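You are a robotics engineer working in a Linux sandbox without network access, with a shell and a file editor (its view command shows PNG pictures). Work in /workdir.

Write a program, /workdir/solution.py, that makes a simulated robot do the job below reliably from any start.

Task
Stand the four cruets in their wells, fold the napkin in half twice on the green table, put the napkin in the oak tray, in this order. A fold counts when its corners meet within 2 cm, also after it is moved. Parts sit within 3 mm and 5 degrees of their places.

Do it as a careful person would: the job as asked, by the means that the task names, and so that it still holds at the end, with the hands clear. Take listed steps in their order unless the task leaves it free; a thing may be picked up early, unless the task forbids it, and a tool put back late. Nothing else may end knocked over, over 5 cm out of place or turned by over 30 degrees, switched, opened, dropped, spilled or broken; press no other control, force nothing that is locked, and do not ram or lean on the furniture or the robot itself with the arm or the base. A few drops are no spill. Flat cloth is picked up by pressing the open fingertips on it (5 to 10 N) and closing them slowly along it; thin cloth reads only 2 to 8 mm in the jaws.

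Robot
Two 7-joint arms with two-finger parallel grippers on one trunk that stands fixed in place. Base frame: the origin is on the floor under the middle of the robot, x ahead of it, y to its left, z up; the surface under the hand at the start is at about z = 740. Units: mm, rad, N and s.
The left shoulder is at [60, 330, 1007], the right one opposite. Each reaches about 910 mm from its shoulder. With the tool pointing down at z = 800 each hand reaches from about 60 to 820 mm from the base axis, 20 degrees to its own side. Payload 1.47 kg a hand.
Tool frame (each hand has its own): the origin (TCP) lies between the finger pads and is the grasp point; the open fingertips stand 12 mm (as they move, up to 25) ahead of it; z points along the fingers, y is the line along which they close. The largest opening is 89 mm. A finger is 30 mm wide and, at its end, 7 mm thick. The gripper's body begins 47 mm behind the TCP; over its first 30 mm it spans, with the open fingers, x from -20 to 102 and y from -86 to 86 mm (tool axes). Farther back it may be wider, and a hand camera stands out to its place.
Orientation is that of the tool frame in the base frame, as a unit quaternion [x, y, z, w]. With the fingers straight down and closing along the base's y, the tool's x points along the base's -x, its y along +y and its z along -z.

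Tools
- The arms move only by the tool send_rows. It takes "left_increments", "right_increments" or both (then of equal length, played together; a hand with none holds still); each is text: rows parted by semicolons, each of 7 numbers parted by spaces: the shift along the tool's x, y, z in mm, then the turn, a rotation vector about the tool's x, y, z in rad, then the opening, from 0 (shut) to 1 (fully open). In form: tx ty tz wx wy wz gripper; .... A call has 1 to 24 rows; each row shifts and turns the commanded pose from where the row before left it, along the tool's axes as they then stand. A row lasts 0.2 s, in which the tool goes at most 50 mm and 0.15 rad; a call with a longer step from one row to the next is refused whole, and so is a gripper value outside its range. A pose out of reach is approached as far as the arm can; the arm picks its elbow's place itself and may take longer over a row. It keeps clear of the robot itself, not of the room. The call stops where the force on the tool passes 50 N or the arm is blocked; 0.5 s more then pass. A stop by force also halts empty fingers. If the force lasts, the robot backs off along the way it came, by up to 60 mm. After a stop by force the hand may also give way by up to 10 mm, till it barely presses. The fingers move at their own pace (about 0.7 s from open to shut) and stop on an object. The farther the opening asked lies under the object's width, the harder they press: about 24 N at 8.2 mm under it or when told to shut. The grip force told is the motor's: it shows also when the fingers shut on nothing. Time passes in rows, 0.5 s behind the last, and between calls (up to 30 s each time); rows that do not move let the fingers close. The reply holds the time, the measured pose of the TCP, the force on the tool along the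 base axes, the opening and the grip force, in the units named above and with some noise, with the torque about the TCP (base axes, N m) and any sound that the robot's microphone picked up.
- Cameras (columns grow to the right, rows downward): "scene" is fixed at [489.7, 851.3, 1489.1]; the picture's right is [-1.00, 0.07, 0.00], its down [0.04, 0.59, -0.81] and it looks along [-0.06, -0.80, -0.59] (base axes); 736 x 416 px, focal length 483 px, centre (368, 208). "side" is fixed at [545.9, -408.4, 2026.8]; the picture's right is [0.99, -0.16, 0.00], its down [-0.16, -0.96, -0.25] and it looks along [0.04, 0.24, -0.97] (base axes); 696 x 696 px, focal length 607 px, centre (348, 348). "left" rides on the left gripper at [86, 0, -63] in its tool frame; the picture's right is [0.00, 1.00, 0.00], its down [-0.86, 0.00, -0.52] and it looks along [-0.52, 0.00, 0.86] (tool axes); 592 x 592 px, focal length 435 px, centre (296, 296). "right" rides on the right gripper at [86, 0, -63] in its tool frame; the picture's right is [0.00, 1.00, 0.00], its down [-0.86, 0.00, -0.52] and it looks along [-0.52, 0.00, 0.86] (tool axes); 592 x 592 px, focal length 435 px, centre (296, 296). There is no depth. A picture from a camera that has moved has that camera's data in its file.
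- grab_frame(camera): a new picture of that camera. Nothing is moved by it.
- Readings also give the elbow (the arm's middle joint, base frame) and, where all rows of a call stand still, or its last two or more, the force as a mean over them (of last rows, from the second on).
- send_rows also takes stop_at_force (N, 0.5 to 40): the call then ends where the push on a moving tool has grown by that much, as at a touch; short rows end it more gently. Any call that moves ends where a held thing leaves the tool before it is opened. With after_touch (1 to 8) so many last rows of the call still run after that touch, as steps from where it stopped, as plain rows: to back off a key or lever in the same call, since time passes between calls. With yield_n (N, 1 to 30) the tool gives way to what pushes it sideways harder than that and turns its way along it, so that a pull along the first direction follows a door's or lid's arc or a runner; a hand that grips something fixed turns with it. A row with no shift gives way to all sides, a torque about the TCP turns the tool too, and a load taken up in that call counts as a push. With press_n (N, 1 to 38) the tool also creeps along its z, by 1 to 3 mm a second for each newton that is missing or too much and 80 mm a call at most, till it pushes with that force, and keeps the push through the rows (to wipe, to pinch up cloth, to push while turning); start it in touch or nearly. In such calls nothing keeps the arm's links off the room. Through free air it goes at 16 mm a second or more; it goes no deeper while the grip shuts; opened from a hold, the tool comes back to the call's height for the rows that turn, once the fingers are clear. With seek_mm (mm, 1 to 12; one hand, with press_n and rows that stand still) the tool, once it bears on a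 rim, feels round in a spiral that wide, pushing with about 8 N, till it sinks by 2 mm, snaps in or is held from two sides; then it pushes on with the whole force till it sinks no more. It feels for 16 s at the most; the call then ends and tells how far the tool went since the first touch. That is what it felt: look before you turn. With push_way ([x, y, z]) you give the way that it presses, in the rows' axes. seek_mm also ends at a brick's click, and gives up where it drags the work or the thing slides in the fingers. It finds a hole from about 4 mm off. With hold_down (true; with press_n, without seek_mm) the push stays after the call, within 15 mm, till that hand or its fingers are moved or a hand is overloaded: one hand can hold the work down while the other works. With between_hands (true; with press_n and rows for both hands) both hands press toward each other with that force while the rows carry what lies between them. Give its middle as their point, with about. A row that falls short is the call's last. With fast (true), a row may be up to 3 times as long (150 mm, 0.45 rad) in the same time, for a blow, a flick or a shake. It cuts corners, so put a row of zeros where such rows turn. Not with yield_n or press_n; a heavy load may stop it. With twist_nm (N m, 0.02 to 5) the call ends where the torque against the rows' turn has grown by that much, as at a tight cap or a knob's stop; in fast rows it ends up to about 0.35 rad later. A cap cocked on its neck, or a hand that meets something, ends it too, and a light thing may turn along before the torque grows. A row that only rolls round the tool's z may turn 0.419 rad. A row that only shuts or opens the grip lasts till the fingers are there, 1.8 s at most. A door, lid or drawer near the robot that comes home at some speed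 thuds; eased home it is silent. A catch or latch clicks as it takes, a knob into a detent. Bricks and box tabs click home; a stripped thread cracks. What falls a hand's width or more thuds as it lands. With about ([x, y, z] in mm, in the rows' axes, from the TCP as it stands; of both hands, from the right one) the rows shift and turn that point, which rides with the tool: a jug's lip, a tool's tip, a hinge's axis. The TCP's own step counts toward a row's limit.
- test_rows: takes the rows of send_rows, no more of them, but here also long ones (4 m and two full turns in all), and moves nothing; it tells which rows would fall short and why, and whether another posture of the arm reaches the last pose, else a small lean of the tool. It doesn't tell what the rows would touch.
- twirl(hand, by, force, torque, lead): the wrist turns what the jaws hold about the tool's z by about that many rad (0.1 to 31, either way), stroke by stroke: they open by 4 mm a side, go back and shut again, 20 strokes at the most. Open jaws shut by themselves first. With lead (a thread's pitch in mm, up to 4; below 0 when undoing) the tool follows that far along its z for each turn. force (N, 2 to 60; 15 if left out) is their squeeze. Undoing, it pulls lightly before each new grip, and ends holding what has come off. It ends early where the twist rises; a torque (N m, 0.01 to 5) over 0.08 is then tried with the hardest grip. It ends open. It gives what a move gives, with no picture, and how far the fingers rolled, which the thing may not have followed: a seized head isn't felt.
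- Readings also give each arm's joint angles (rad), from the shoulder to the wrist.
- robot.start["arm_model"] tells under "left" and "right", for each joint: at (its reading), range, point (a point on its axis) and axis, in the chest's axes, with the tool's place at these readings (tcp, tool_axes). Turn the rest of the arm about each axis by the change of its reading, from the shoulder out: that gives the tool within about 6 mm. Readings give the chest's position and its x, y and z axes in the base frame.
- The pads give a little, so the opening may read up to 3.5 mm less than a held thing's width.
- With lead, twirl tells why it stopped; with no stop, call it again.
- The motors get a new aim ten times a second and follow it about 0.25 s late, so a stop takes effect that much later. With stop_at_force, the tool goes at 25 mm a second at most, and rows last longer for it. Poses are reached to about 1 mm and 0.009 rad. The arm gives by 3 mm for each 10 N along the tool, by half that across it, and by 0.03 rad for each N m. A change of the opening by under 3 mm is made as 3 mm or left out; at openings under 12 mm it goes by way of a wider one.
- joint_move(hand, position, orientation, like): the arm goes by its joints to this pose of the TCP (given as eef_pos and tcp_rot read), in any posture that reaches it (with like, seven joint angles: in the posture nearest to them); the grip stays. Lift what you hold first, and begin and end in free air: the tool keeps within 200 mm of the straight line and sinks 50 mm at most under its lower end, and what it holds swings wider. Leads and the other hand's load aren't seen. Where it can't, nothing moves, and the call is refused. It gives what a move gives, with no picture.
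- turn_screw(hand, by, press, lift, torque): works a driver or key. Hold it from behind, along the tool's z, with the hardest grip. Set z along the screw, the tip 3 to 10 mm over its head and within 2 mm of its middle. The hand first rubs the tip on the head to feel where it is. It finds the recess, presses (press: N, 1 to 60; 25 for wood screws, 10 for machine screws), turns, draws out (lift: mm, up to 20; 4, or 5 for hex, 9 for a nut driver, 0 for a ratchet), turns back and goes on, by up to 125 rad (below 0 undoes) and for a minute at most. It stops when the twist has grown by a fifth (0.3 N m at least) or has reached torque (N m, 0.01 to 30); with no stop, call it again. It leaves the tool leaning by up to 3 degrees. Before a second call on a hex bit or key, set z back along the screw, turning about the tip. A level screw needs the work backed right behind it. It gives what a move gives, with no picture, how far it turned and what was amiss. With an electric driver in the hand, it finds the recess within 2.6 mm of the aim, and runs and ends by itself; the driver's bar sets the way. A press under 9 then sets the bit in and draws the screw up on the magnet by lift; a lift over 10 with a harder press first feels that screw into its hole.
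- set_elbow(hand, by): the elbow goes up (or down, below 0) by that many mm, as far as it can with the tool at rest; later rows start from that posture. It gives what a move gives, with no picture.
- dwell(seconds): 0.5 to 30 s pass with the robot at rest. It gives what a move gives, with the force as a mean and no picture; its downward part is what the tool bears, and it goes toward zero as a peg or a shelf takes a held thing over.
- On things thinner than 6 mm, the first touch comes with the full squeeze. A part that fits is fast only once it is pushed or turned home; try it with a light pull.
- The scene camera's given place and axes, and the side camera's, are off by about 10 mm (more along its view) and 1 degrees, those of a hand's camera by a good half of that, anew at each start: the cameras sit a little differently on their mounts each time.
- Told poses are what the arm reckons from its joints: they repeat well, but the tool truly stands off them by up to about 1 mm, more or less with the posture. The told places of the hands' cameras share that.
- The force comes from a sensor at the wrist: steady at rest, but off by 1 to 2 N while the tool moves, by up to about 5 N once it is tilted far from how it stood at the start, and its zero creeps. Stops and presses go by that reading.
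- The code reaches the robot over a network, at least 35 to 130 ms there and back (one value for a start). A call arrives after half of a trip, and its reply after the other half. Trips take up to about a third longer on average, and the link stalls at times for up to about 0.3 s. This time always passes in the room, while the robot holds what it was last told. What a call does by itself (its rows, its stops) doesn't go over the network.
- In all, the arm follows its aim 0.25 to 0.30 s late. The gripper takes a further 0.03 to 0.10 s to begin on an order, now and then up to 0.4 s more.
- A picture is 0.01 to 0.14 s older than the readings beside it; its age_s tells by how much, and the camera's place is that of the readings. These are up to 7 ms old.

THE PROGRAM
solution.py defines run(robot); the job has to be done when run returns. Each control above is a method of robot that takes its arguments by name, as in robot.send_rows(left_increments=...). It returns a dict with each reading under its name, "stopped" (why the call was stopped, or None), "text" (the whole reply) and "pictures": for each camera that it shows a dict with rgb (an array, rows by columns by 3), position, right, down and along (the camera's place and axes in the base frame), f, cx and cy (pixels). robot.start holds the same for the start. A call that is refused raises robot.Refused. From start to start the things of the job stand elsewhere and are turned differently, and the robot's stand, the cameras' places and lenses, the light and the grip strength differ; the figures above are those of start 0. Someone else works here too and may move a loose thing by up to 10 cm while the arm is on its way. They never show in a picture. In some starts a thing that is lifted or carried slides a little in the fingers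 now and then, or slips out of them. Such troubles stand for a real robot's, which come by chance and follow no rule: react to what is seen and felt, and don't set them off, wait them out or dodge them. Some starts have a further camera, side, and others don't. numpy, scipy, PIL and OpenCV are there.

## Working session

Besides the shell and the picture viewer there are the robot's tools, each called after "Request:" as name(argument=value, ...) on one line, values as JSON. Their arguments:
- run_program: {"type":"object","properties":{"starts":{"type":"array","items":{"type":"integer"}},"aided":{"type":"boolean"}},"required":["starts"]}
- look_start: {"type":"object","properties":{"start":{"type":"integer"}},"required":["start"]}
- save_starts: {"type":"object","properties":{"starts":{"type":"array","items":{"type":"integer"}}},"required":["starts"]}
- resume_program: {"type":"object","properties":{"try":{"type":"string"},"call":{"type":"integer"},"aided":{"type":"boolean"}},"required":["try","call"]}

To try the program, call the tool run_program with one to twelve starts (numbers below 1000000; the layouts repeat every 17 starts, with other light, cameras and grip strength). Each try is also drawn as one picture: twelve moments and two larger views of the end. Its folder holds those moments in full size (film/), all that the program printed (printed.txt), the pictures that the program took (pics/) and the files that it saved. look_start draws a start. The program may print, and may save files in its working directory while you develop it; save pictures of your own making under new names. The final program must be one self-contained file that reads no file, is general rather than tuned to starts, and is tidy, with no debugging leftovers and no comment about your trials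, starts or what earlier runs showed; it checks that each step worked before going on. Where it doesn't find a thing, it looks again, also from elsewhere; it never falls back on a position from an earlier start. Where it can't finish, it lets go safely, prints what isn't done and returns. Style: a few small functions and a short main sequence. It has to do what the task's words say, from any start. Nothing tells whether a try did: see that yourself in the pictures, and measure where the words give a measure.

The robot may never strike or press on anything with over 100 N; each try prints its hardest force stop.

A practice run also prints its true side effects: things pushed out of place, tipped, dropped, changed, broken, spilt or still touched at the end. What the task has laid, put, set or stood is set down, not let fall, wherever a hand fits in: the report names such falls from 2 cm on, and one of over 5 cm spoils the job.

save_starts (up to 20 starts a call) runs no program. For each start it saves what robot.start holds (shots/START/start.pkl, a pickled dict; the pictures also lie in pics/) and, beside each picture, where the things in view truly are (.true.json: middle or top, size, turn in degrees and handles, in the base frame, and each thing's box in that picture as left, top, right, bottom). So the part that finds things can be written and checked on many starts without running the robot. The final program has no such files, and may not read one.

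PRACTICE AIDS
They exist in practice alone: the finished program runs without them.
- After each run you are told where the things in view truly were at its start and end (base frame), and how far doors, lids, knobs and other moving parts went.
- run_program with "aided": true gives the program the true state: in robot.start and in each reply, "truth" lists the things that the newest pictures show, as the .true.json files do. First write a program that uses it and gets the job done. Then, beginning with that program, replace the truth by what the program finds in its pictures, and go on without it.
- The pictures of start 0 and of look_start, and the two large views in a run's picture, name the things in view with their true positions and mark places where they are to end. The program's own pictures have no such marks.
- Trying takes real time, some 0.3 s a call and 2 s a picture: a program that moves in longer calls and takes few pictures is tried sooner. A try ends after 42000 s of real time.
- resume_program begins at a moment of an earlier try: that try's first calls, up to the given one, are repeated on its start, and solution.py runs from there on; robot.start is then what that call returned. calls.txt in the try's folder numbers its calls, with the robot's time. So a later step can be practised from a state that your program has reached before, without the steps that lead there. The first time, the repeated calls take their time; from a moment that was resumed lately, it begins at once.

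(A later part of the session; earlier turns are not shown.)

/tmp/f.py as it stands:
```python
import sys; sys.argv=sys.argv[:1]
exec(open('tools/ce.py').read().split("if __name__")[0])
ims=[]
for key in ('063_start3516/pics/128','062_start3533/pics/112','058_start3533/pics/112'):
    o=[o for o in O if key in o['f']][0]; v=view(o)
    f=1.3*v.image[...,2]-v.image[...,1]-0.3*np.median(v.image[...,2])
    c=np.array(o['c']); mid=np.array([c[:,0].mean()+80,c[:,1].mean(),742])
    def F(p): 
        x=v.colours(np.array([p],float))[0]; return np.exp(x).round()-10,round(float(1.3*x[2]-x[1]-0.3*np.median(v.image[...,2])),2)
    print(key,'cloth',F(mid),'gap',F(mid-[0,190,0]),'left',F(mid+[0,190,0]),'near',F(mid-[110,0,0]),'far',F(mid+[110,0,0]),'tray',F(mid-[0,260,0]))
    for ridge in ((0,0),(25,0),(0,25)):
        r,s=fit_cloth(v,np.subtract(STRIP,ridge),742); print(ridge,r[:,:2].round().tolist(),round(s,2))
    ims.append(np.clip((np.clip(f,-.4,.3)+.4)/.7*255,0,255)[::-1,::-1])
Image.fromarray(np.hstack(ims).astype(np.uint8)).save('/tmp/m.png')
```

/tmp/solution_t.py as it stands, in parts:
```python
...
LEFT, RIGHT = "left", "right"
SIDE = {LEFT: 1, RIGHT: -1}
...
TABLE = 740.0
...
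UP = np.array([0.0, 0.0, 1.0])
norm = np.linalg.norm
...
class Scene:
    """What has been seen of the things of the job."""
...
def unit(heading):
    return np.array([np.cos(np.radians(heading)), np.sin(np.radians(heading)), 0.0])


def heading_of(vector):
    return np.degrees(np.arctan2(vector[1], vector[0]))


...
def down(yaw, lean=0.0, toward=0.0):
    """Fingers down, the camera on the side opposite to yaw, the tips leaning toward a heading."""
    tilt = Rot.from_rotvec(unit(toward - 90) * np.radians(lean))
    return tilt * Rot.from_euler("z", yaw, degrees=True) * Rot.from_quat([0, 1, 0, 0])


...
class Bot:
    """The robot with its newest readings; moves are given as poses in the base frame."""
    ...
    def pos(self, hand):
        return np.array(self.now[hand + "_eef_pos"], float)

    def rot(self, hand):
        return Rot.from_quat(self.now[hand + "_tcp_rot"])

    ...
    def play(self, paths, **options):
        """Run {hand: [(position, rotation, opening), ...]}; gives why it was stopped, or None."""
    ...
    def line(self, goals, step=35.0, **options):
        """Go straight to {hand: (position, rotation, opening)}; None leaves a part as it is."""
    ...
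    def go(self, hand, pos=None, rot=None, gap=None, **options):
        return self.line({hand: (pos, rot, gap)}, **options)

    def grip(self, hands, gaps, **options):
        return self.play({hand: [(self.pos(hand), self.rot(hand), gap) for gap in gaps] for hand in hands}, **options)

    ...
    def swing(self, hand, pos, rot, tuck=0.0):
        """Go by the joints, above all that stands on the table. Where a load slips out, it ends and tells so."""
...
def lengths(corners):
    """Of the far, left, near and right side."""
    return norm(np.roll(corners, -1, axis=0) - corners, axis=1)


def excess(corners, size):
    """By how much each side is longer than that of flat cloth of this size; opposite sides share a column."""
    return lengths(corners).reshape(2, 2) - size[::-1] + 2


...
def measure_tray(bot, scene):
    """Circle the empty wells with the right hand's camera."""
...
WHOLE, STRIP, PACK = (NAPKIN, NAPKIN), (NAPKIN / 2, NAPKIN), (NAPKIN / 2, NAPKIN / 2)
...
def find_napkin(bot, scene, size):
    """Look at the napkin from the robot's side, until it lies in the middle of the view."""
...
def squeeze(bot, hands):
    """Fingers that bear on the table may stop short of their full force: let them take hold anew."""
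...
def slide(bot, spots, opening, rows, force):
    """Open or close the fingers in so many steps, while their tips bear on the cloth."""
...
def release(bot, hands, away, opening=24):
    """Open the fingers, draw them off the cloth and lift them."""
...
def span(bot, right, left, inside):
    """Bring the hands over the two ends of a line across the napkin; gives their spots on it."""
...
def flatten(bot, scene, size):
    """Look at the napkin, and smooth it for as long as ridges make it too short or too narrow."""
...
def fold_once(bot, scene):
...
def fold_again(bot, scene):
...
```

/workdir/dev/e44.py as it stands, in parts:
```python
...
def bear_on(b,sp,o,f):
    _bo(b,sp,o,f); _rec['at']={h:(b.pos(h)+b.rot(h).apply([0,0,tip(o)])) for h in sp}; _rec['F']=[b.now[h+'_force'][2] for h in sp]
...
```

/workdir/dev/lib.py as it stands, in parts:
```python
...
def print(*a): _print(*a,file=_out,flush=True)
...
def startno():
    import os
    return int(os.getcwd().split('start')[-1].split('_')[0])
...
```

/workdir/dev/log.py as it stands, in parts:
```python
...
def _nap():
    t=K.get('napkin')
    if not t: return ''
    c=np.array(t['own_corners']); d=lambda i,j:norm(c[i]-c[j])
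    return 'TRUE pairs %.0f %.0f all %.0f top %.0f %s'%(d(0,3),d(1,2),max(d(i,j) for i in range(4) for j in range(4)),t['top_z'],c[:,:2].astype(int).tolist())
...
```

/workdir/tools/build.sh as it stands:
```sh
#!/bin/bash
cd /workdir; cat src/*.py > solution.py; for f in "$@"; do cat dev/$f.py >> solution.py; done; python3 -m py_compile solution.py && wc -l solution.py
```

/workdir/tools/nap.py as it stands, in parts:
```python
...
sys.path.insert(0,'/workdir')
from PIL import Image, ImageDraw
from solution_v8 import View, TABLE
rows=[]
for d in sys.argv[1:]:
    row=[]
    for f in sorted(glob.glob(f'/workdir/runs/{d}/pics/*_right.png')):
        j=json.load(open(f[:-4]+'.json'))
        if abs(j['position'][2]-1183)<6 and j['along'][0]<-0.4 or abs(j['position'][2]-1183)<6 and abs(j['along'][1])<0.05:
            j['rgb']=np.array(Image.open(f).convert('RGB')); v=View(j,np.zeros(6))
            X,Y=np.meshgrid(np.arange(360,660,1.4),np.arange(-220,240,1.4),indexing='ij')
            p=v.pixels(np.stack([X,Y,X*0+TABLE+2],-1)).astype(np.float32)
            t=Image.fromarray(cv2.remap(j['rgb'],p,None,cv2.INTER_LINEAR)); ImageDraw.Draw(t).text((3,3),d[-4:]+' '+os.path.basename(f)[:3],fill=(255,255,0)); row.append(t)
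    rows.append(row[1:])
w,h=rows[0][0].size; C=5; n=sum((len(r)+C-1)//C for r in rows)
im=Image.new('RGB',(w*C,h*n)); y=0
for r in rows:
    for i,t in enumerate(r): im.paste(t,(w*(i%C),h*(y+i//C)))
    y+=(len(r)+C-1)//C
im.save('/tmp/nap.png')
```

View /tmp/m66.png

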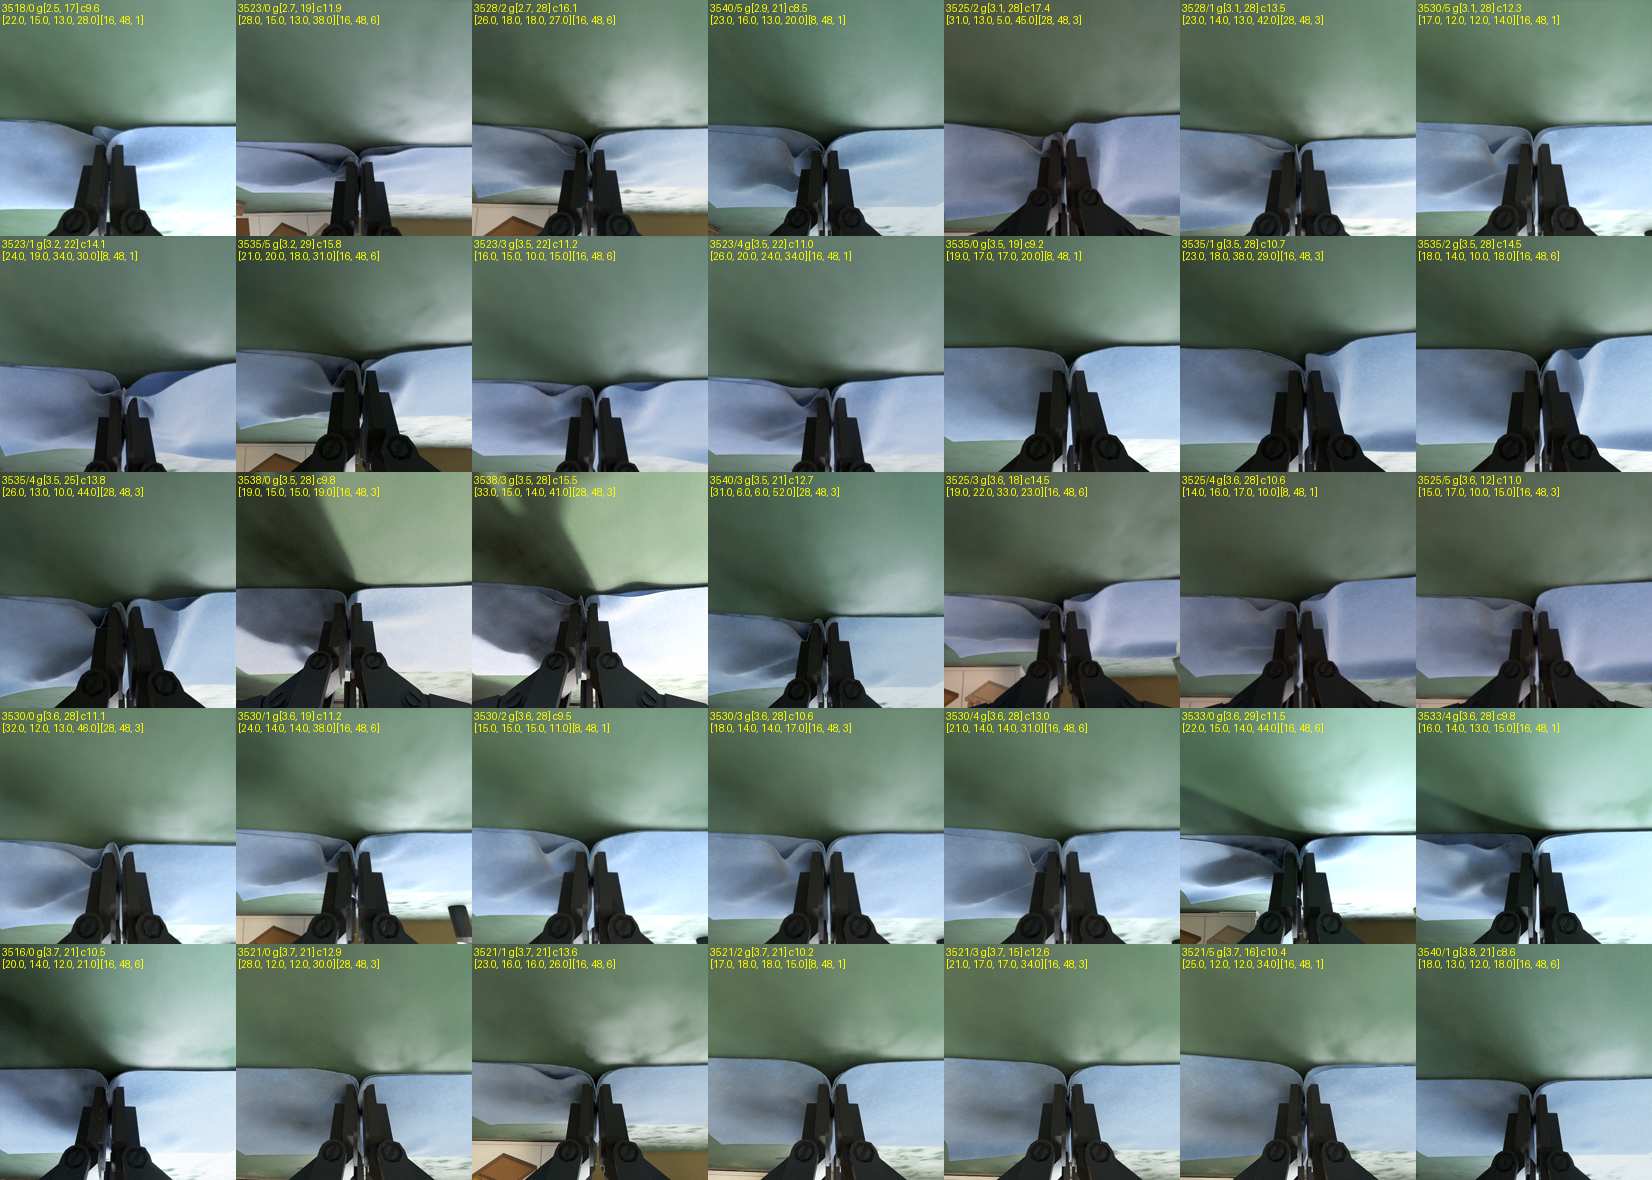

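```bash
cd /workdir && cat > dev/e45.py <<'E'

# ways to restore the strip after a (provoked) miss of the lower layer
STARTS=[3516,3518,3521,3523,3527,3540,3525,3528,3530,3533,3535,3538]
def _state(scene):
    c=np.array(K['napkin']['own_corners']); s=scene.napkin
    u=unit(heading_of(s[1]+s[2]-s[0]-s[3])-90); v=np.cross(UP,u)
    return dict(len=[round(norm(c[0]-c[1])),round(norm(c[2]-c[3]))],a=[round((c[0]-c[3])@u),round((c[0]-c[3])@v)],b=[round((c[1]-c[2])@u),round((c[1]-c[2])@v)],top=round(K['napkin']['top_z']-TABLE),ex=excess(s,STRIP).round().astype(int).ravel().tolist())
def _spots(bot,scene,lean):
    far_right, far_left, near_left, near_right = scene.napkin
    yaw = heading_of(far_left + near_left - far_right - near_right) - 90
    middle, half = scene.napkin.mean(axis=0), np.mean(lengths(scene.napkin)[1::2]) / 2
    far = middle + unit(yaw) * (half - 18) + unit(yaw + 90) * 1.4 + UP * 1.8
    near = middle - unit(yaw) * (half - 22) - unit(yaw + 90) * 1.5 + UP * max(1,2.5*lean/14)
    spots = {LEFT: (far, down(yaw + 180, 10, yaw + 180), 0), RIGHT: (near, down(yaw, lean, yaw), 0)}
    bot.swing(LEFT, far + [30, 200, 190], down(yaw + 180), -180)
    bot.swing(RIGHT, near + UP * 130, down(yaw), -35)
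    bot.go(LEFT, far + UP * 130)
    return spots
def _miss(bot,scene,spread,lean=0):
    spots=_spots(bot,scene,lean)
    bear_on(bot,spots,48,10); slide(bot,spots,0,1,10); squeeze(bot,spots)
    bot.play({hand: [(bot.pos(hand) + UP * 18, bot.rot(hand), 0)] * 5 for hand in spots})
    g=[round(thickness(bot,h),1) for h in SIDE]
    if spread:
        bot.line({hand: (bot.pos(hand) - UP * 17, None, None) for hand in spots}, step=6)
        bot.grip(spots, [0, 0], press_n=8); slide(bot, spots, 70, 3, 8); release(bot, spots, UP * 40, 70)
    else:
        bot.line({hand: (bot.pos(hand) - UP * 12, None, None) for hand in spots}, step=6)
        release(bot, spots, UP * 40, 50)
    bot.go(LEFT, bot.pos(LEFT) + [0, 350, 30])
    return g
def _stroke(bot,right,left,by,inside=55,F=5):
    stroke=unit(heading_of(left-right))*by
    bear_on(bot, span(bot, right, left, inside), 24, F)
    bot.line({hand: (bot.pos(hand) + stroke * SIDE[hand], None, None) for hand in SIDE}, step=3, press_n=F)
    release(bot, SIDE, UP * 40)
def _edge(bot,scene,by,far=False):
    fr,fl,nl,nr=scene.napkin; t=0.8 if far else 0.2
    _stroke(bot,nr+(fr-nr)*t,nl+(fl-nl)*t,by,45)
def v0(bot,scene):
    g=_miss(bot,scene,True); flatten(bot,scene,STRIP); return g
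def v1(bot,scene):
    g=_miss(bot,scene,True); find_napkin(bot,scene,STRIP); _edge(bot,scene,20); flatten(bot,scene,STRIP); return g
def v2(bot,scene):
    g=_miss(bot,scene,True)
    for pair in ([0,2],[3,1]):
        find_napkin(bot,scene,STRIP); _stroke(bot,*scene.napkin[pair],16)
    flatten(bot,scene,STRIP); return g
def v3(bot,scene):
    g=_miss(bot,scene,False); find_napkin(bot,scene,STRIP); _edge(bot,scene,28,True); find_napkin(bot,scene,STRIP); _edge(bot,scene,30); flatten(bot,scene,STRIP); return g
VAR=[v0,v1,v2,v3]
_th=thickness
def _run(robot):
    global thickness
    k=STARTS.index(startno()); var=VAR[k%len(VAR)]
    bot,scene=Bot(robot),Scene(); measure_tray(bot,scene)
    try:
        fold_once(bot,scene); print('V',var.__name__,'first',_state(scene))
        for i in range(3):
            g=var(bot,scene); print('V',var.__name__,g,_state(scene))
        def thickness(b,h):
            r=_th(b,h); print('V g',h,round(r,2)); return r
        fold_again(bot,scene); print('PACK',_nap()[:24])
    except Failed as e: print('Stopped',e)
E
tools/build.sh log e45
```

```text
1379 solution.py
```

Request:
run_program(starts=[3516,3518,3521,3523,3527,3540,3525,3528,3530,3533,3535,3538], aided=true)

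```text
start 3516: the program ran to its end; ended at 256 s after 154 calls; force stops 0; side effects: none; picture: runs/086_start3516/film.png
truly, at the start (base frame, mm): salt shaker middle [550.0, 281.0, 771.0], turned -129.0 degrees; pepper shaker middle [653.0, 342.0, 773.0], turned 91.0 degrees; vinegar cruet middle [408.0, 330.0, 785.0], turned 124.0 degrees; oil cruet middle [737.0, 279.0, 785.0], turned -90.0 degrees; napkin middle [521.0, 6.0, 741.0], its own corners [[701.0, -150.0, 741.0], [675.0, 186.0, 741.0], [341.0, 160.0, 741.0], [363.0, -170.0, 741.0]], 100% lying open; green table top [695.0, -33.0, 740.0], turned 90.0 degrees; oak tray top [474.0, -330.0, 748.0], turned 90.0 degrees; oak tray middle [510.0, -330.0, 752.0], turned -90.0 degrees
truly, at the end (base frame, mm): salt shaker middle [550.0, 281.0, 771.0], turned -129.0 degrees; pepper shaker middle [653.0, 342.0, 773.0], turned 91.0 degrees; vinegar cruet middle [408.0, 330.0, 785.0], turned 124.0 degrees; oil cruet middle [737.0, 279.0, 785.0], turned -90.0 degrees; napkin middle [498.0, 24.0, 743.0], its own corners [[423.0, 107.0, 741.0], [418.0, 110.0, 743.0], [407.0, 97.0, 743.0], [419.0, 96.0, 741.0]], 27% lying open; green table top [695.0, -33.0, 740.0], turned 90.0 degrees; oak tray top [474.0, -330.0, 748.0], turned 90.0 degrees

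start 3518: the program ran to its end; ended at 383 s after 233 calls; force stops 0; side effects: none; picture: runs/086_start3518/film.png
truly, at the start (base frame, mm): salt shaker middle [389.0, 217.0, 771.0], turned 177.0 degrees; pepper shaker middle [458.0, 300.0, 773.0], turned -67.0 degrees; vinegar cruet middle [601.0, 383.0, 785.0], turned -100.0 degrees; oil cruet middle [683.0, 265.0, 785.0], turned 56.0 degrees; napkin middle [578.0, 68.0, 742.0], its own corners [[768.0, -73.0, 741.0], [723.0, 249.0, 741.0], [390.0, 204.0, 740.0], [432.0, -116.0, 741.0]], 98% lying open; green table top [745.0, -33.0, 740.0], turned 90.0 degrees; oak tray top [524.0, -330.0, 748.0], turned 90.0 degrees; oak tray middle [560.0, -330.0, 752.0], turned -90.0 degrees
truly, at the end (base frame, mm): salt shaker middle [389.0, 217.0, 771.0], turned 177.0 degrees; pepper shaker middle [458.0, 300.0, 773.0], turned -67.0 degrees; vinegar cruet middle [601.0, 383.0, 785.0], turned -100.0 degrees; oil cruet middle [683.0, 265.0, 785.0], turned 56.0 degrees; napkin middle [496.0, 48.0, 743.0], its own corners [[421.0, 132.0, 741.0], [416.0, 133.0, 742.0], [404.0, 112.0, 742.0], [415.0, 117.0, 741.0]], 27% lying open; green table top [745.0, -33.0, 740.0], turned 90.0 degrees; oak tray top [524.0, -330.0, 748.0], turned 90.0 degrees

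start 3521: the program ran to its end; ended at 538 s after 312 calls; force stops 0; side effects: none; picture: runs/086_start3521/film.png
truly, at the start (base frame, mm): salt shaker middle [296.0, 328.0, 771.0], turned -48.0 degrees; pepper shaker middle [296.0, 390.0, 773.0], turned -177.0 degrees; vinegar cruet middle [480.0, 376.0, 785.0], turned 64.0 degrees; oil cruet middle [706.0, 302.0, 785.0], turned 84.0 degrees; napkin middle [445.0, 82.0, 741.0], its own corners [[636.0, -60.0, 741.0], [586.0, 273.0, 741.0], [254.0, 222.0, 741.0], [300.0, -105.0, 741.0]], 100% lying open; green table top [595.0, 17.0, 740.0], turned 90.0 degrees; oak tray top [374.0, -280.0, 748.0], turned 90.0 degrees; oak tray middle [410.0, -280.0, 752.0], turned -90.0 degrees
truly, at the end (base frame, mm): salt shaker middle [296.0, 328.0, 771.0], turned -48.0 degrees; pepper shaker middle [296.0, 390.0, 773.0], turned -177.0 degrees; vinegar cruet middle [480.0, 376.0, 785.0], turned 64.0 degrees; oil cruet middle [706.0, 302.0, 785.0], turned 84.0 degrees; napkin middle [499.0, 73.0, 743.0], its own corners [[420.0, 155.0, 741.0], [420.0, 157.0, 742.0], [405.0, 140.0, 742.0], [415.0, 144.0, 741.0]], 28% lying open; green table top [595.0, 17.0, 740.0], turned 90.0 degrees; oak tray top [374.0, -280.0, 748.0], turned 90.0 degrees

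start 3523: the program ran to its end; ended at 412 s after 248 calls; force stops 0; side effects: none; picture: runs/086_start3523/film.png
truly, at the start (base frame, mm): salt shaker middle [575.0, 254.0, 771.0], turned 114.0 degrees; pepper shaker middle [456.0, 369.0, 773.0], turned 58.0 degrees; vinegar cruet middle [427.0, 229.0, 785.0], turned -125.0 degrees; oil cruet middle [605.0, 356.0, 785.0], turned -62.0 degrees; napkin middle [563.0, 6.0, 741.0], its own corners [[766.0, -120.0, 741.0], [689.0, 205.0, 741.0], [362.0, 130.0, 741.0], [435.0, -193.0, 741.0]], 100% lying open; green table top [745.0, -33.0, 740.0], turned 90.0 degrees; oak tray top [524.0, -330.0, 748.0], turned 90.0 degrees; oak tray middle [560.0, -330.0, 752.0], turned -90.0 degrees
truly, at the end (base frame, mm): salt shaker middle [575.0, 254.0, 771.0], turned 114.0 degrees; pepper shaker middle [456.0, 369.0, 773.0], turned 58.0 degrees; vinegar cruet middle [427.0, 229.0, 785.0], turned -125.0 degrees; oil cruet middle [605.0, 356.0, 785.0], turned -62.0 degrees; napkin middle [498.0, 42.0, 742.0], its own corners [[416.0, 121.0, 741.0], [418.0, 122.0, 742.0], [419.0, 121.0, 743.0], [413.0, 110.0, 741.0]], 26% lying open; green table top [745.0, -33.0, 740.0], turned 90.0 degrees; oak tray top [524.0, -330.0, 748.0], turned 90.0 degrees

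start 3527: the program ran to its end; ended at 261 s after 157 calls; force stops 0; side effects: none; picture: runs/086_start3527/film.png
truly, at the start (base frame, mm): salt shaker middle [315.0, 330.0, 771.0], turned -113.0 degrees; pepper shaker middle [484.0, 406.0, 773.0], turned 5.0 degrees; vinegar cruet middle [437.0, 273.0, 785.0], turned 61.0 degrees; oil cruet middle [549.0, 380.0, 785.0], turned -164.0 degrees; napkin middle [428.0, 4.0, 741.0], its own corners [[613.0, -146.0, 741.0], [577.0, 188.0, 741.0], [243.0, 152.0, 741.0], [275.0, -177.0, 741.0]], 100% lying open; green table top [595.0, -33.0, 740.0], turned 90.0 degrees; oak tray middle [410.0, -330.0, 752.0], turned -90.0 degrees; tray leaflet middle [802.0, -276.0, 873.0], turned -79.0 degrees
truly, at the end (base frame, mm): salt shaker middle [315.0, 330.0, 771.0], turned -113.0 degrees; pepper shaker middle [484.0, 406.0, 773.0], turned 5.0 degrees; vinegar cruet middle [437.0, 273.0, 785.0], turned 61.0 degrees; oil cruet middle [549.0, 380.0, 785.0], turned -164.0 degrees; napkin middle [498.0, 30.0, 743.0], its own corners [[422.0, 115.0, 741.0], [418.0, 116.0, 742.0], [404.0, 97.0, 741.0], [419.0, 103.0, 741.0]], 27% lying open; green table top [595.0, -33.0, 740.0], turned 90.0 degrees; oak tray top [374.0, -330.0, 748.0], turned 90.0 degrees

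start 3540: the program ran to its end; ended at 366 s after 215 calls; force stops 0; side effects: none; picture: runs/086_start3540/film.png
truly, at the start (base frame, mm): salt shaker middle [575.0, 254.0, 771.0], turned 114.0 degrees; pepper shaker middle [456.0, 369.0, 773.0], turned 58.0 degrees; vinegar cruet middle [427.0, 229.0, 785.0], turned -125.0 degrees; oil cruet middle [605.0, 356.0, 785.0], turned -62.0 degrees; napkin middle [563.0, 6.0, 741.0], its own corners [[766.0, -120.0, 741.0], [689.0, 205.0, 741.0], [362.0, 130.0, 741.0], [435.0, -193.0, 741.0]], 100% lying open; green table top [745.0, -33.0, 740.0], turned 90.0 degrees; oak tray top [524.0, -330.0, 748.0], turned 90.0 degrees; oak tray middle [560.0, -330.0, 752.0], turned -90.0 degrees
truly, at the end (base frame, mm): salt shaker middle [575.0, 254.0, 771.0], turned 114.0 degrees; pepper shaker middle [456.0, 369.0, 773.0], turned 58.0 degrees; vinegar cruet middle [427.0, 229.0, 785.0], turned -125.0 degrees; oil cruet middle [605.0, 356.0, 785.0], turned -62.0 degrees; napkin middle [501.0, 36.0, 743.0], its own corners [[423.0, 118.0, 741.0], [422.0, 119.0, 742.0], [421.0, 118.0, 743.0], [420.0, 109.0, 741.0]], 27% lying open; green table top [745.0, -33.0, 740.0], turned 90.0 degrees; oak tray top [524.0, -330.0, 748.0], turned 90.0 degrees

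start 3525: the program ran to its end; ended at 428 s after 253 calls; force stops 0; side effects: none; picture: runs/086_start3525/film.png
truly, at the start (base frame, mm): salt shaker middle [663.0, 227.0, 771.0], turned 57.0 degrees; pepper shaker middle [487.0, 255.0, 773.0], turned 172.0 degrees; vinegar cruet middle [361.0, 366.0, 785.0], turned -7.0 degrees; oil cruet middle [251.0, 401.0, 785.0], turned -129.0 degrees; napkin middle [408.0, 55.0, 741.0], its own corners [[592.0, -96.0, 741.0], [558.0, 238.0, 741.0], [224.0, 204.0, 741.0], [254.0, -125.0, 741.0]], 100% lying open; green table top [595.0, -33.0, 740.0], turned 90.0 degrees; oak tray top [374.0, -330.0, 748.0], turned 90.0 degrees; oak tray middle [410.0, -330.0, 752.0], turned -90.0 degrees; tray leaflet middle [780.0, -297.0, 873.0], turned -95.0 degrees
truly, at the end (base frame, mm): salt shaker middle [663.0, 227.0, 771.0], turned 57.0 degrees; pepper shaker middle [487.0, 255.0, 773.0], turned 172.0 degrees; vinegar cruet middle [361.0, 366.0, 785.0], turned -7.0 degrees; oil cruet middle [251.0, 401.0, 785.0], turned -129.0 degrees; napkin middle [496.0, 48.0, 743.0], its own corners [[418.0, 134.0, 741.0], [424.0, 136.0, 742.0], [410.0, 117.0, 742.0], [413.0, 121.0, 741.0]], 26% lying open; green table top [595.0, -33.0, 740.0], turned 90.0 degrees; oak tray top [374.0, -330.0, 748.0], turned 90.0 degrees

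start 3528: the program ran to its end; ended at 404 s after 247 calls; force stops 0; side effects: none; picture: runs/086_start3528/film.png
truly, at the start (base frame, mm): salt shaker middle [593.0, 268.0, 771.0], turned 111.0 degrees; pepper shaker middle [343.0, 316.0, 773.0], turned -168.0 degrees; vinegar cruet middle [490.0, 387.0, 785.0], turned 0.0 degrees; oil cruet middle [766.0, 340.0, 785.0], turned -51.0 degrees; napkin middle [447.0, 63.0, 741.0], its own corners [[642.0, -75.0, 741.0], [583.0, 256.0, 741.0], [254.0, 198.0, 741.0], [307.0, -129.0, 741.0]], 100% lying open; green table top [645.0, -33.0, 740.0], turned 90.0 degrees; oak tray top [424.0, -330.0, 748.0], turned 90.0 degrees; oak tray middle [460.0, -330.0, 752.0], turned -90.0 degrees
truly, at the end (base frame, mm): salt shaker middle [593.0, 268.0, 771.0], turned 111.0 degrees; pepper shaker middle [343.0, 316.0, 773.0], turned -168.0 degrees; vinegar cruet middle [490.0, 387.0, 785.0], turned 0.0 degrees; oil cruet middle [766.0, 340.0, 785.0], turned -51.0 degrees; napkin middle [500.0, 13.0, 743.0], its own corners [[419.0, 94.0, 741.0], [418.0, 94.0, 742.0], [421.0, 89.0, 743.0], [416.0, 81.0, 741.0]], 25% lying open; green table top [645.0, -33.0, 740.0], turned 90.0 degrees; oak tray top [424.0, -330.0, 748.0], turned 90.0 degrees

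start 3530: the program ran to its end; ended at 255 s after 151 calls; force stops 0; side effects: none; picture: runs/086_start3530/film.png
truly, at the start (base frame, mm): salt shaker middle [424.0, 228.0, 771.0], turned 151.0 degrees; pepper shaker middle [724.0, 218.0, 773.0], turned 13.0 degrees; vinegar cruet middle [520.0, 232.0, 785.0], turned 95.0 degrees; oil cruet middle [713.0, 292.0, 785.0], turned -131.0 degrees; napkin middle [518.0, 11.0, 741.0], its own corners [[707.0, -134.0, 741.0], [661.0, 200.0, 741.0], [329.0, 154.0, 741.0], [371.0, -174.0, 741.0]], 100% lying open; green table top [695.0, -33.0, 740.0], turned 90.0 degrees; oak tray top [474.0, -330.0, 748.0], turned 90.0 degrees; oak tray middle [510.0, -330.0, 752.0], turned -90.0 degrees
truly, at the end (base frame, mm): salt shaker middle [424.0, 228.0, 771.0], turned 151.0 degrees; pepper shaker middle [724.0, 218.0, 773.0], turned 13.0 degrees; vinegar cruet middle [520.0, 232.0, 785.0], turned 95.0 degrees; oil cruet middle [713.0, 292.0, 785.0], turned -131.0 degrees; napkin middle [502.0, 20.0, 742.0], its own corners [[421.0, 99.0, 741.0], [422.0, 104.0, 741.0], [422.0, 103.0, 742.0], [420.0, 92.0, 741.0]], 26% lying open; green table top [695.0, -33.0, 740.0], turned 90.0 degrees; oak tray top [474.0, -330.0, 748.0], turned 90.0 degrees

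start 3533: the program ran to its end; ended at 345 s after 209 calls; force stops 0; side effects: none; picture: runs/086_start3533/film.png
truly, at the start (base frame, mm): salt shaker middle [550.0, 281.0, 771.0], turned -129.0 degrees; pepper shaker middle [653.0, 342.0, 773.0], turned 91.0 degrees; vinegar cruet middle [408.0, 330.0, 785.0], turned 124.0 degrees; oil cruet middle [737.0, 279.0, 785.0], turned -90.0 degrees; napkin middle [521.0, 6.0, 741.0], its own corners [[701.0, -150.0, 741.0], [675.0, 186.0, 741.0], [341.0, 160.0, 741.0], [363.0, -170.0, 741.0]], 100% lying open; green table top [695.0, -33.0, 740.0], turned 90.0 degrees; oak tray top [474.0, -330.0, 748.0], turned 90.0 degrees; oak tray middle [510.0, -330.0, 752.0], turned -90.0 degrees; tray leaflet middle [841.0, -302.0, 873.0], turned -93.0 degrees
truly, at the end (base frame, mm): salt shaker middle [550.0, 281.0, 771.0], turned -129.0 degrees; pepper shaker middle [653.0, 342.0, 773.0], turned 91.0 degrees; vinegar cruet middle [408.0, 330.0, 785.0], turned 124.0 degrees; oil cruet middle [737.0, 279.0, 785.0], turned -90.0 degrees; napkin middle [500.0, 51.0, 743.0], its own corners [[421.0, 130.0, 741.0], [418.0, 134.0, 742.0], [417.0, 131.0, 743.0], [419.0, 121.0, 741.0]], 25% lying open; green table top [695.0, -33.0, 740.0], turned 90.0 degrees; oak tray top [474.0, -330.0, 748.0], turned 90.0 degrees

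start 3535: the program ran to its end; ended at 476 s after 280 calls; force stops 0; side effects: none; picture: runs/086_start3535/film.png
truly, at the start (base frame, mm): salt shaker middle [389.0, 217.0, 771.0], turned 177.0 degrees; pepper shaker middle [458.0, 300.0, 773.0], turned -67.0 degrees; vinegar cruet middle [601.0, 382.0, 785.0], turned -100.0 degrees; oil cruet middle [683.0, 264.0, 785.0], turned 56.0 degrees; napkin middle [578.0, 68.0, 742.0], its own corners [[768.0, -73.0, 741.0], [723.0, 249.0, 741.0], [390.0, 204.0, 740.0], [432.0, -116.0, 741.0]], 98% lying open; green table top [745.0, -33.0, 740.0], turned 90.0 degrees; oak tray top [524.0, -330.0, 748.0], turned 90.0 degrees; oak tray middle [560.0, -330.0, 752.0], turned -90.0 degrees
truly, at the end (base frame, mm): salt shaker middle [389.0, 217.0, 771.0], turned 177.0 degrees; pepper shaker middle [458.0, 300.0, 773.0], turned -67.0 degrees; vinegar cruet middle [601.0, 382.0, 785.0], turned -100.0 degrees; oil cruet middle [683.0, 264.0, 785.0], turned 56.0 degrees; napkin middle [499.0, 24.0, 743.0], its own corners [[420.0, 105.0, 741.0], [422.0, 109.0, 742.0], [422.0, 106.0, 743.0], [416.0, 95.0, 741.0]], 27% lying open; green table top [745.0, -33.0, 740.0], turned 90.0 degrees; oak tray top [524.0, -330.0, 748.0], turned 90.0 degrees

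start 3538: the program ran to its end; ended at 405 s after 240 calls; force stops 0; side effects: none; picture: runs/086_start3538/film.png
truly, at the start (base frame, mm): salt shaker middle [296.0, 328.0, 771.0], turned -48.0 degrees; pepper shaker middle [296.0, 390.0, 773.0], turned -177.0 degrees; vinegar cruet middle [480.0, 376.0, 785.0], turned 64.0 degrees; oil cruet middle [706.0, 302.0, 785.0], turned 84.0 degrees; napkin middle [445.0, 82.0, 741.0], its own corners [[636.0, -60.0, 741.0], [586.0, 273.0, 741.0], [254.0, 222.0, 741.0], [300.0, -105.0, 741.0]], 100% lying open; green table top [595.0, 17.0, 740.0], turned 90.0 degrees; oak tray top [374.0, -280.0, 748.0], turned 90.0 degrees; oak tray middle [410.0, -280.0, 752.0], turned -90.0 degrees
truly, at the end (base frame, mm): salt shaker middle [296.0, 328.0, 771.0], turned -48.0 degrees; pepper shaker middle [296.0, 390.0, 773.0], turned -177.0 degrees; vinegar cruet middle [480.0, 376.0, 785.0], turned 64.0 degrees; oil cruet middle [706.0, 302.0, 785.0], turned 84.0 degrees; napkin middle [499.0, 89.0, 743.0], its own corners [[420.0, 171.0, 741.0], [421.0, 175.0, 742.0], [423.0, 169.0, 743.0], [420.0, 162.0, 741.0]], 26% lying open; green table top [595.0, 17.0, 740.0], turned 90.0 degrees; oak tray top [374.0, -280.0, 748.0], turned 90.0 degrees
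```

```bash
cd /workdir; cat > tools/r45.sh <<'E'
#!/bin/bash
for d in runs/$1_*; do echo "== ${d#*start} $(grep -E '^V g' $d/log.txt | grep right | cut -d' ' -f4 | tr '\n' ' ') $(grep -E '^PACK|Stopped|Error' $d/log.txt | cut -c1-70)"; grep -E "^V v" $d/log.txt | tr -d "'{}" | sed 's/np.float64//g; s/^V //; s/, / /g' | cut -c1-110; done
E
chmod +x tools/r45.sh; tools/r45.sh 086
```

```text
== 3516 3.96  PACK TRUE pairs 12 17 all 19 
v0 first len: [338 336] a: [2 -1] b: [1 1] top: 4 ex: [1 -3 0 2]
v0 [2.8 1.8] len: [336 331] a: [0 -3] b: [0 2] top: 8 ex: [-4 -3 -3 1]
v0 [2.9 3.5] len: [332 326] a: [1 -3] b: [1 3] top: 11 ex: [-4 -2 -7 0]
v0 [3.2 4.0] len: [329 324] a: [0 -3] b: [1 2] top: 13 ex: [-4 -5 -9 1]
== 3518 3.09  PACK TRUE pairs 16 24 all 26 
v1 first len: [339 336] a: [1 2] b: [4 5] top: 7 ex: [0 -2 2 6]
v1 [2.8 1.9] len: [339 337] a: [-1 3] b: [2 5] top: 5 ex: [0 -4 5 2]
v1 [2.8 1.9] len: [333 331] a: [-1 3] b: [0 5] top: 6 ex: [0 -3 -2 -2]
v1 [2.8 1.9] len: [336 336] a: [-5 7] b: [0 7] top: 5 ex: [0 -4 6 2]
== 3521 2.66 2.61 3.26  PACK TRUE pairs 12 23 all 23 
v2 first len: [338 337] a: [2 -1] b: [1 0] top: 3 ex: [0 -2 0 1]
v2 [3.0 3.8] len: [337 336] a: [1 -1] b: [-1 0] top: 4 ex: [-1 -6 -1 -1]
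v2 [3.1 3.6] len: [334 332] a: [1 0] b: [0 2] top: 5 ex: [-2 -8 -3 -5]
v2 [2.7 6.1] len: [334 333] a: [1 1] b: [-2 2] top: 5 ex: [-4 -6 -2 -7]
== 3523 3.38  PACK TRUE pairs 11 2 all 13 t
v3 first len: [337 337] a: [1 -2] b: [3 -2] top: 3 ex: [-2 -1 2 1]
v3 [2.6 1.7] len: [338 337] a: [1 -2] b: [0 -1] top: 5 ex: [0 -1 2 -1]
v3 [2.4 2.6] len: [331 333] a: [0 -2] b: [-3 -4] top: 5 ex: [-2 -5 -2 -2]
v3 [2.6 3.3] len: [337 336] a: [0 -3] b: [-2 -3] top: 5 ex: [0 -3 2 -1]
== 3525 3.39  PACK TRUE pairs 14 24 all 24 
v2 first len: [338 336] a: [2 -2] b: [1 0] top: 4 ex: [1 0 0 1]
v2 [2.9 2.7] len: [337 335] a: [0 -2] b: [0 0] top: 5 ex: [0 -6 -1 -5]
v2 [2.9 1.8] len: [335 334] a: [1 0] b: [-1 1] top: 6 ex: [-1 0 -2 -16]
v2 [2.9 3.9] len: [335 333] a: [0 -1] b: [0 1] top: 5 ex: [-1 -9 -2 -4]
== 3527 3.06  Stopped the corners of the second fold do not meet
v0 first len: [337 336] a: [1 -1] b: [2 0] top: 3 ex: [0 -1 0 2]
v0 [3.1 2.6] len: [337 332] a: [1 -4] b: [1 1] top: 8 ex: [-4 0 -1 0]
v0 [2.8 2.1] len: [338 327] a: [2 -5] b: [4 6] top: 11 ex: [-5 -1 0 1]
v0 [2.8 2.0] len: [332 318] a: [-1 -3] b: [8 11] top: 17 ex: [-6 -3 -6 2]
== 3528 2.9  PACK TRUE pairs 13 6 all 13 t
v3 first len: [338 337] a: [2 -2] b: [1 -1] top: 3 ex: [0 0 2 1]
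v3 [2.4 4.1] len: [338 336] a: [0 -2] b: [-1 0] top: 4 ex: [0 -2 2 -2]
v3 [2.6 4.1] len: [338 336] a: [0 -2] b: [-2 0] top: 4 ex: [1 -1 2 0]
v3 [2.4 4.1] len: [336 332] a: [-4 1] b: [-4 5] top: 5 ex: [0 -2 -1 1]
== 3530 3.91  PACK TRUE pairs 7 1 all 12 to
v0 first len: [338 336] a: [2 -2] b: [2 0] top: 3 ex: [-1 -1 0 0]
v0 [2.9 3.9] len: [337 335] a: [1 -2] b: [0 0] top: 7 ex: [-5 -3 0 3]
v0 [2.8 3.9] len: [334 331] a: [0 -2] b: [1 1] top: 7 ex: [-3 -1 -4 1]
v0 [2.8 3.7] len: [336 332] a: [0 -2] b: [2 2] top: 6 ex: [-1 -2 -3 1]
== 3533 3.6  PACK TRUE pairs 9 3 all 13 to
v1 first len: [339 336] a: [2 -2] b: [3 1] top: 4 ex: [0 -1 0 1]
v1 [3.1 2.4] len: [338 337] a: [0 -1] b: [0 0] top: 6 ex: [-2 -3 2 -1]
v1 [2.6 2.4] len: [338 337] a: [0 -1] b: [-1 0] top: 4 ex: [-1 -5 1 0]
v1 [3.1 2.4] len: [338 336] a: [0 -3] b: [-1 -1] top: 6 ex: [-4 -2 2 0]
== 3535 3.2  PACK TRUE pairs 11 3 all 15 t
v2 first len: [338 336] a: [1 5] b: [6 7] top: 9 ex: [-1 -1 4 3]
v2 [1.9 1.8] len: [336 334] a: [0 4] b: [3 6] top: 4 ex: [-2 -7 2 -6]
v2 [2.5 2.3] len: [333 331] a: [-1 3] b: [0 5] top: 5 ex: [-3 -7 -1 -4]
v2 [3.0 12.6] len: [334 333] a: [0 3] b: [0 4] top: 5 ex: [-1 -8 0 -5]
== 3538 3.5  PACK TRUE pairs 9 6 all 13 to
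v3 first len: [337 336] a: [2 -2] b: [1 -1] top: 3 ex: [-1 -1 1 1]
v3 [2.9 4.0] len: [336 335] a: [-5 2] b: [-2 3] top: 5 ex: [-1 -5 2 -2]
v3 [2.9 3.5] len: [336 336] a: [-4 1] b: [-2 1] top: 5 ex: [0 -3 0 -1]
v3 [2.9 4.0] len: [337 337] a: [-3 -1] b: [-4 -1] top: 6 ex: [1 -2 0 -1]
== 3540 4.36  PACK TRUE pairs 9 2 all 10 to
v1 first len: [336 337] a: [1 -1] b: [2 -2] top: 4 ex: [-2 0 0 1]
v1 [2.8 1.7] len: [336 338] a: [0 0] b: [1 -2] top: 4 ex: [-2 0 1 -1]
v1 [3.1 3.7] len: [338 338] a: [0 -1] b: [1 -1] top: 4 ex: [-2 -2 1 -1]
v1 [3.1 4.7] len: [337 337] a: [0 -1] b: [1 -1] top: 5 ex: [-3 0 2 -3]
```

```bash
cd /workdir && python3 - <<'E'
s=open('dev/e45.py').read()
head=s[:s.index('def v0(')].replace('# ways to restore the strip after a (provoked) miss of the lower layer','# thickness against true offset of the layers; a second grip in place')
open('dev/lib45.py','w').write(head)
open('dev/e46.py','w').write('''
from PIL import Image
def _peek(bot,scene,tag):
    r=bot.robot.grab_frame(camera='right'); p=r['pictures']['right']
    Image.fromarray(np.asarray(p['rgb'],np.uint8)).save('pk_%s_right.png'%tag)
    json.dump({k:np.asarray(x).tolist() for k,x in p.items() if k!='rgb'}|dict(pos=r['right_eef_pos'],rot=r['right_tcp_rot']),open('pk_%s_right.json'%tag,'w'))
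    t=[t for t in r['truth'] if t['name']=='napkin']
    if not t: return None
    c=np.array(t[0]['own_corners']); s=scene.napkin
    u=unit(heading_of(s[1]+s[2]-s[0]-s[3])-90); v=np.cross(UP,u)
    return [round(x) for x in (c-bot.pos(RIGHT))@v*[-1,1,1,-1]]
def _g(bot): return [[round(thickness(bot,h),2),round(bot.now[h+'_grasp_force'])] for h in SIDE]
def _lift(bot,spots,by): bot.play({hand: [(bot.pos(hand) + UP * by, bot.rot(hand), 0)] * 5 for hand in spots})
def _cycle(bot,scene,i):
    rec=dict(i=i,before=_state(scene))
    spots=_spots(bot,scene,14)
    bear_on(bot,spots,48,10); slide(bot,spots,0,1,10); squeeze(bot,spots)
    rec['g0']=_g(bot); _lift(bot,spots,18); rec['g1']=_g(bot); rec['r1']=_peek(bot,scene,'a%d'%i)
    _lift(bot,spots,22); rec['g2']=_g(bot); rec['r2']=_peek(bot,scene,'b%d'%i)
    bot.line({hand: (bot.pos(hand) - UP * 39, None, None) for hand in spots}, step=8)
    if rec['g1'][1][0]<3.0:
        one={RIGHT:spots[RIGHT]}
        bot.grip(one,[0,0],press_n=8); slide(bot,one,30,2,8); slide(bot,one,0,1,10); squeeze(bot,one)
        _lift(bot,spots,40); rec['g3']=_g(bot); rec['r3']=_peek(bot,scene,'c%d'%i)
        bot.line({hand: (bot.pos(hand) - UP * 39, None, None) for hand in spots}, step=8)
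    print('CYC',json.dumps(rec))
    bot.grip(spots, [0, 0], press_n=8); slide(bot, spots, 70, 3, 8); release(bot, spots, UP * 40, 70)
    bot.go(LEFT, bot.pos(LEFT) + [0, 350, 30])
    find_napkin(bot,scene,STRIP); _edge(bot,scene,22); flatten(bot,scene,STRIP)
def _run(robot):
    bot,scene=Bot(robot),Scene(); measure_tray(bot,scene)
    try:
        fold_once(bot,scene)
        for i in range(5): _cycle(bot,scene,i)
    except Failed as e: print('Stopped',e)
''')
E
tools/build.sh log lib45 e46
```

```text
1389 solution.py
```

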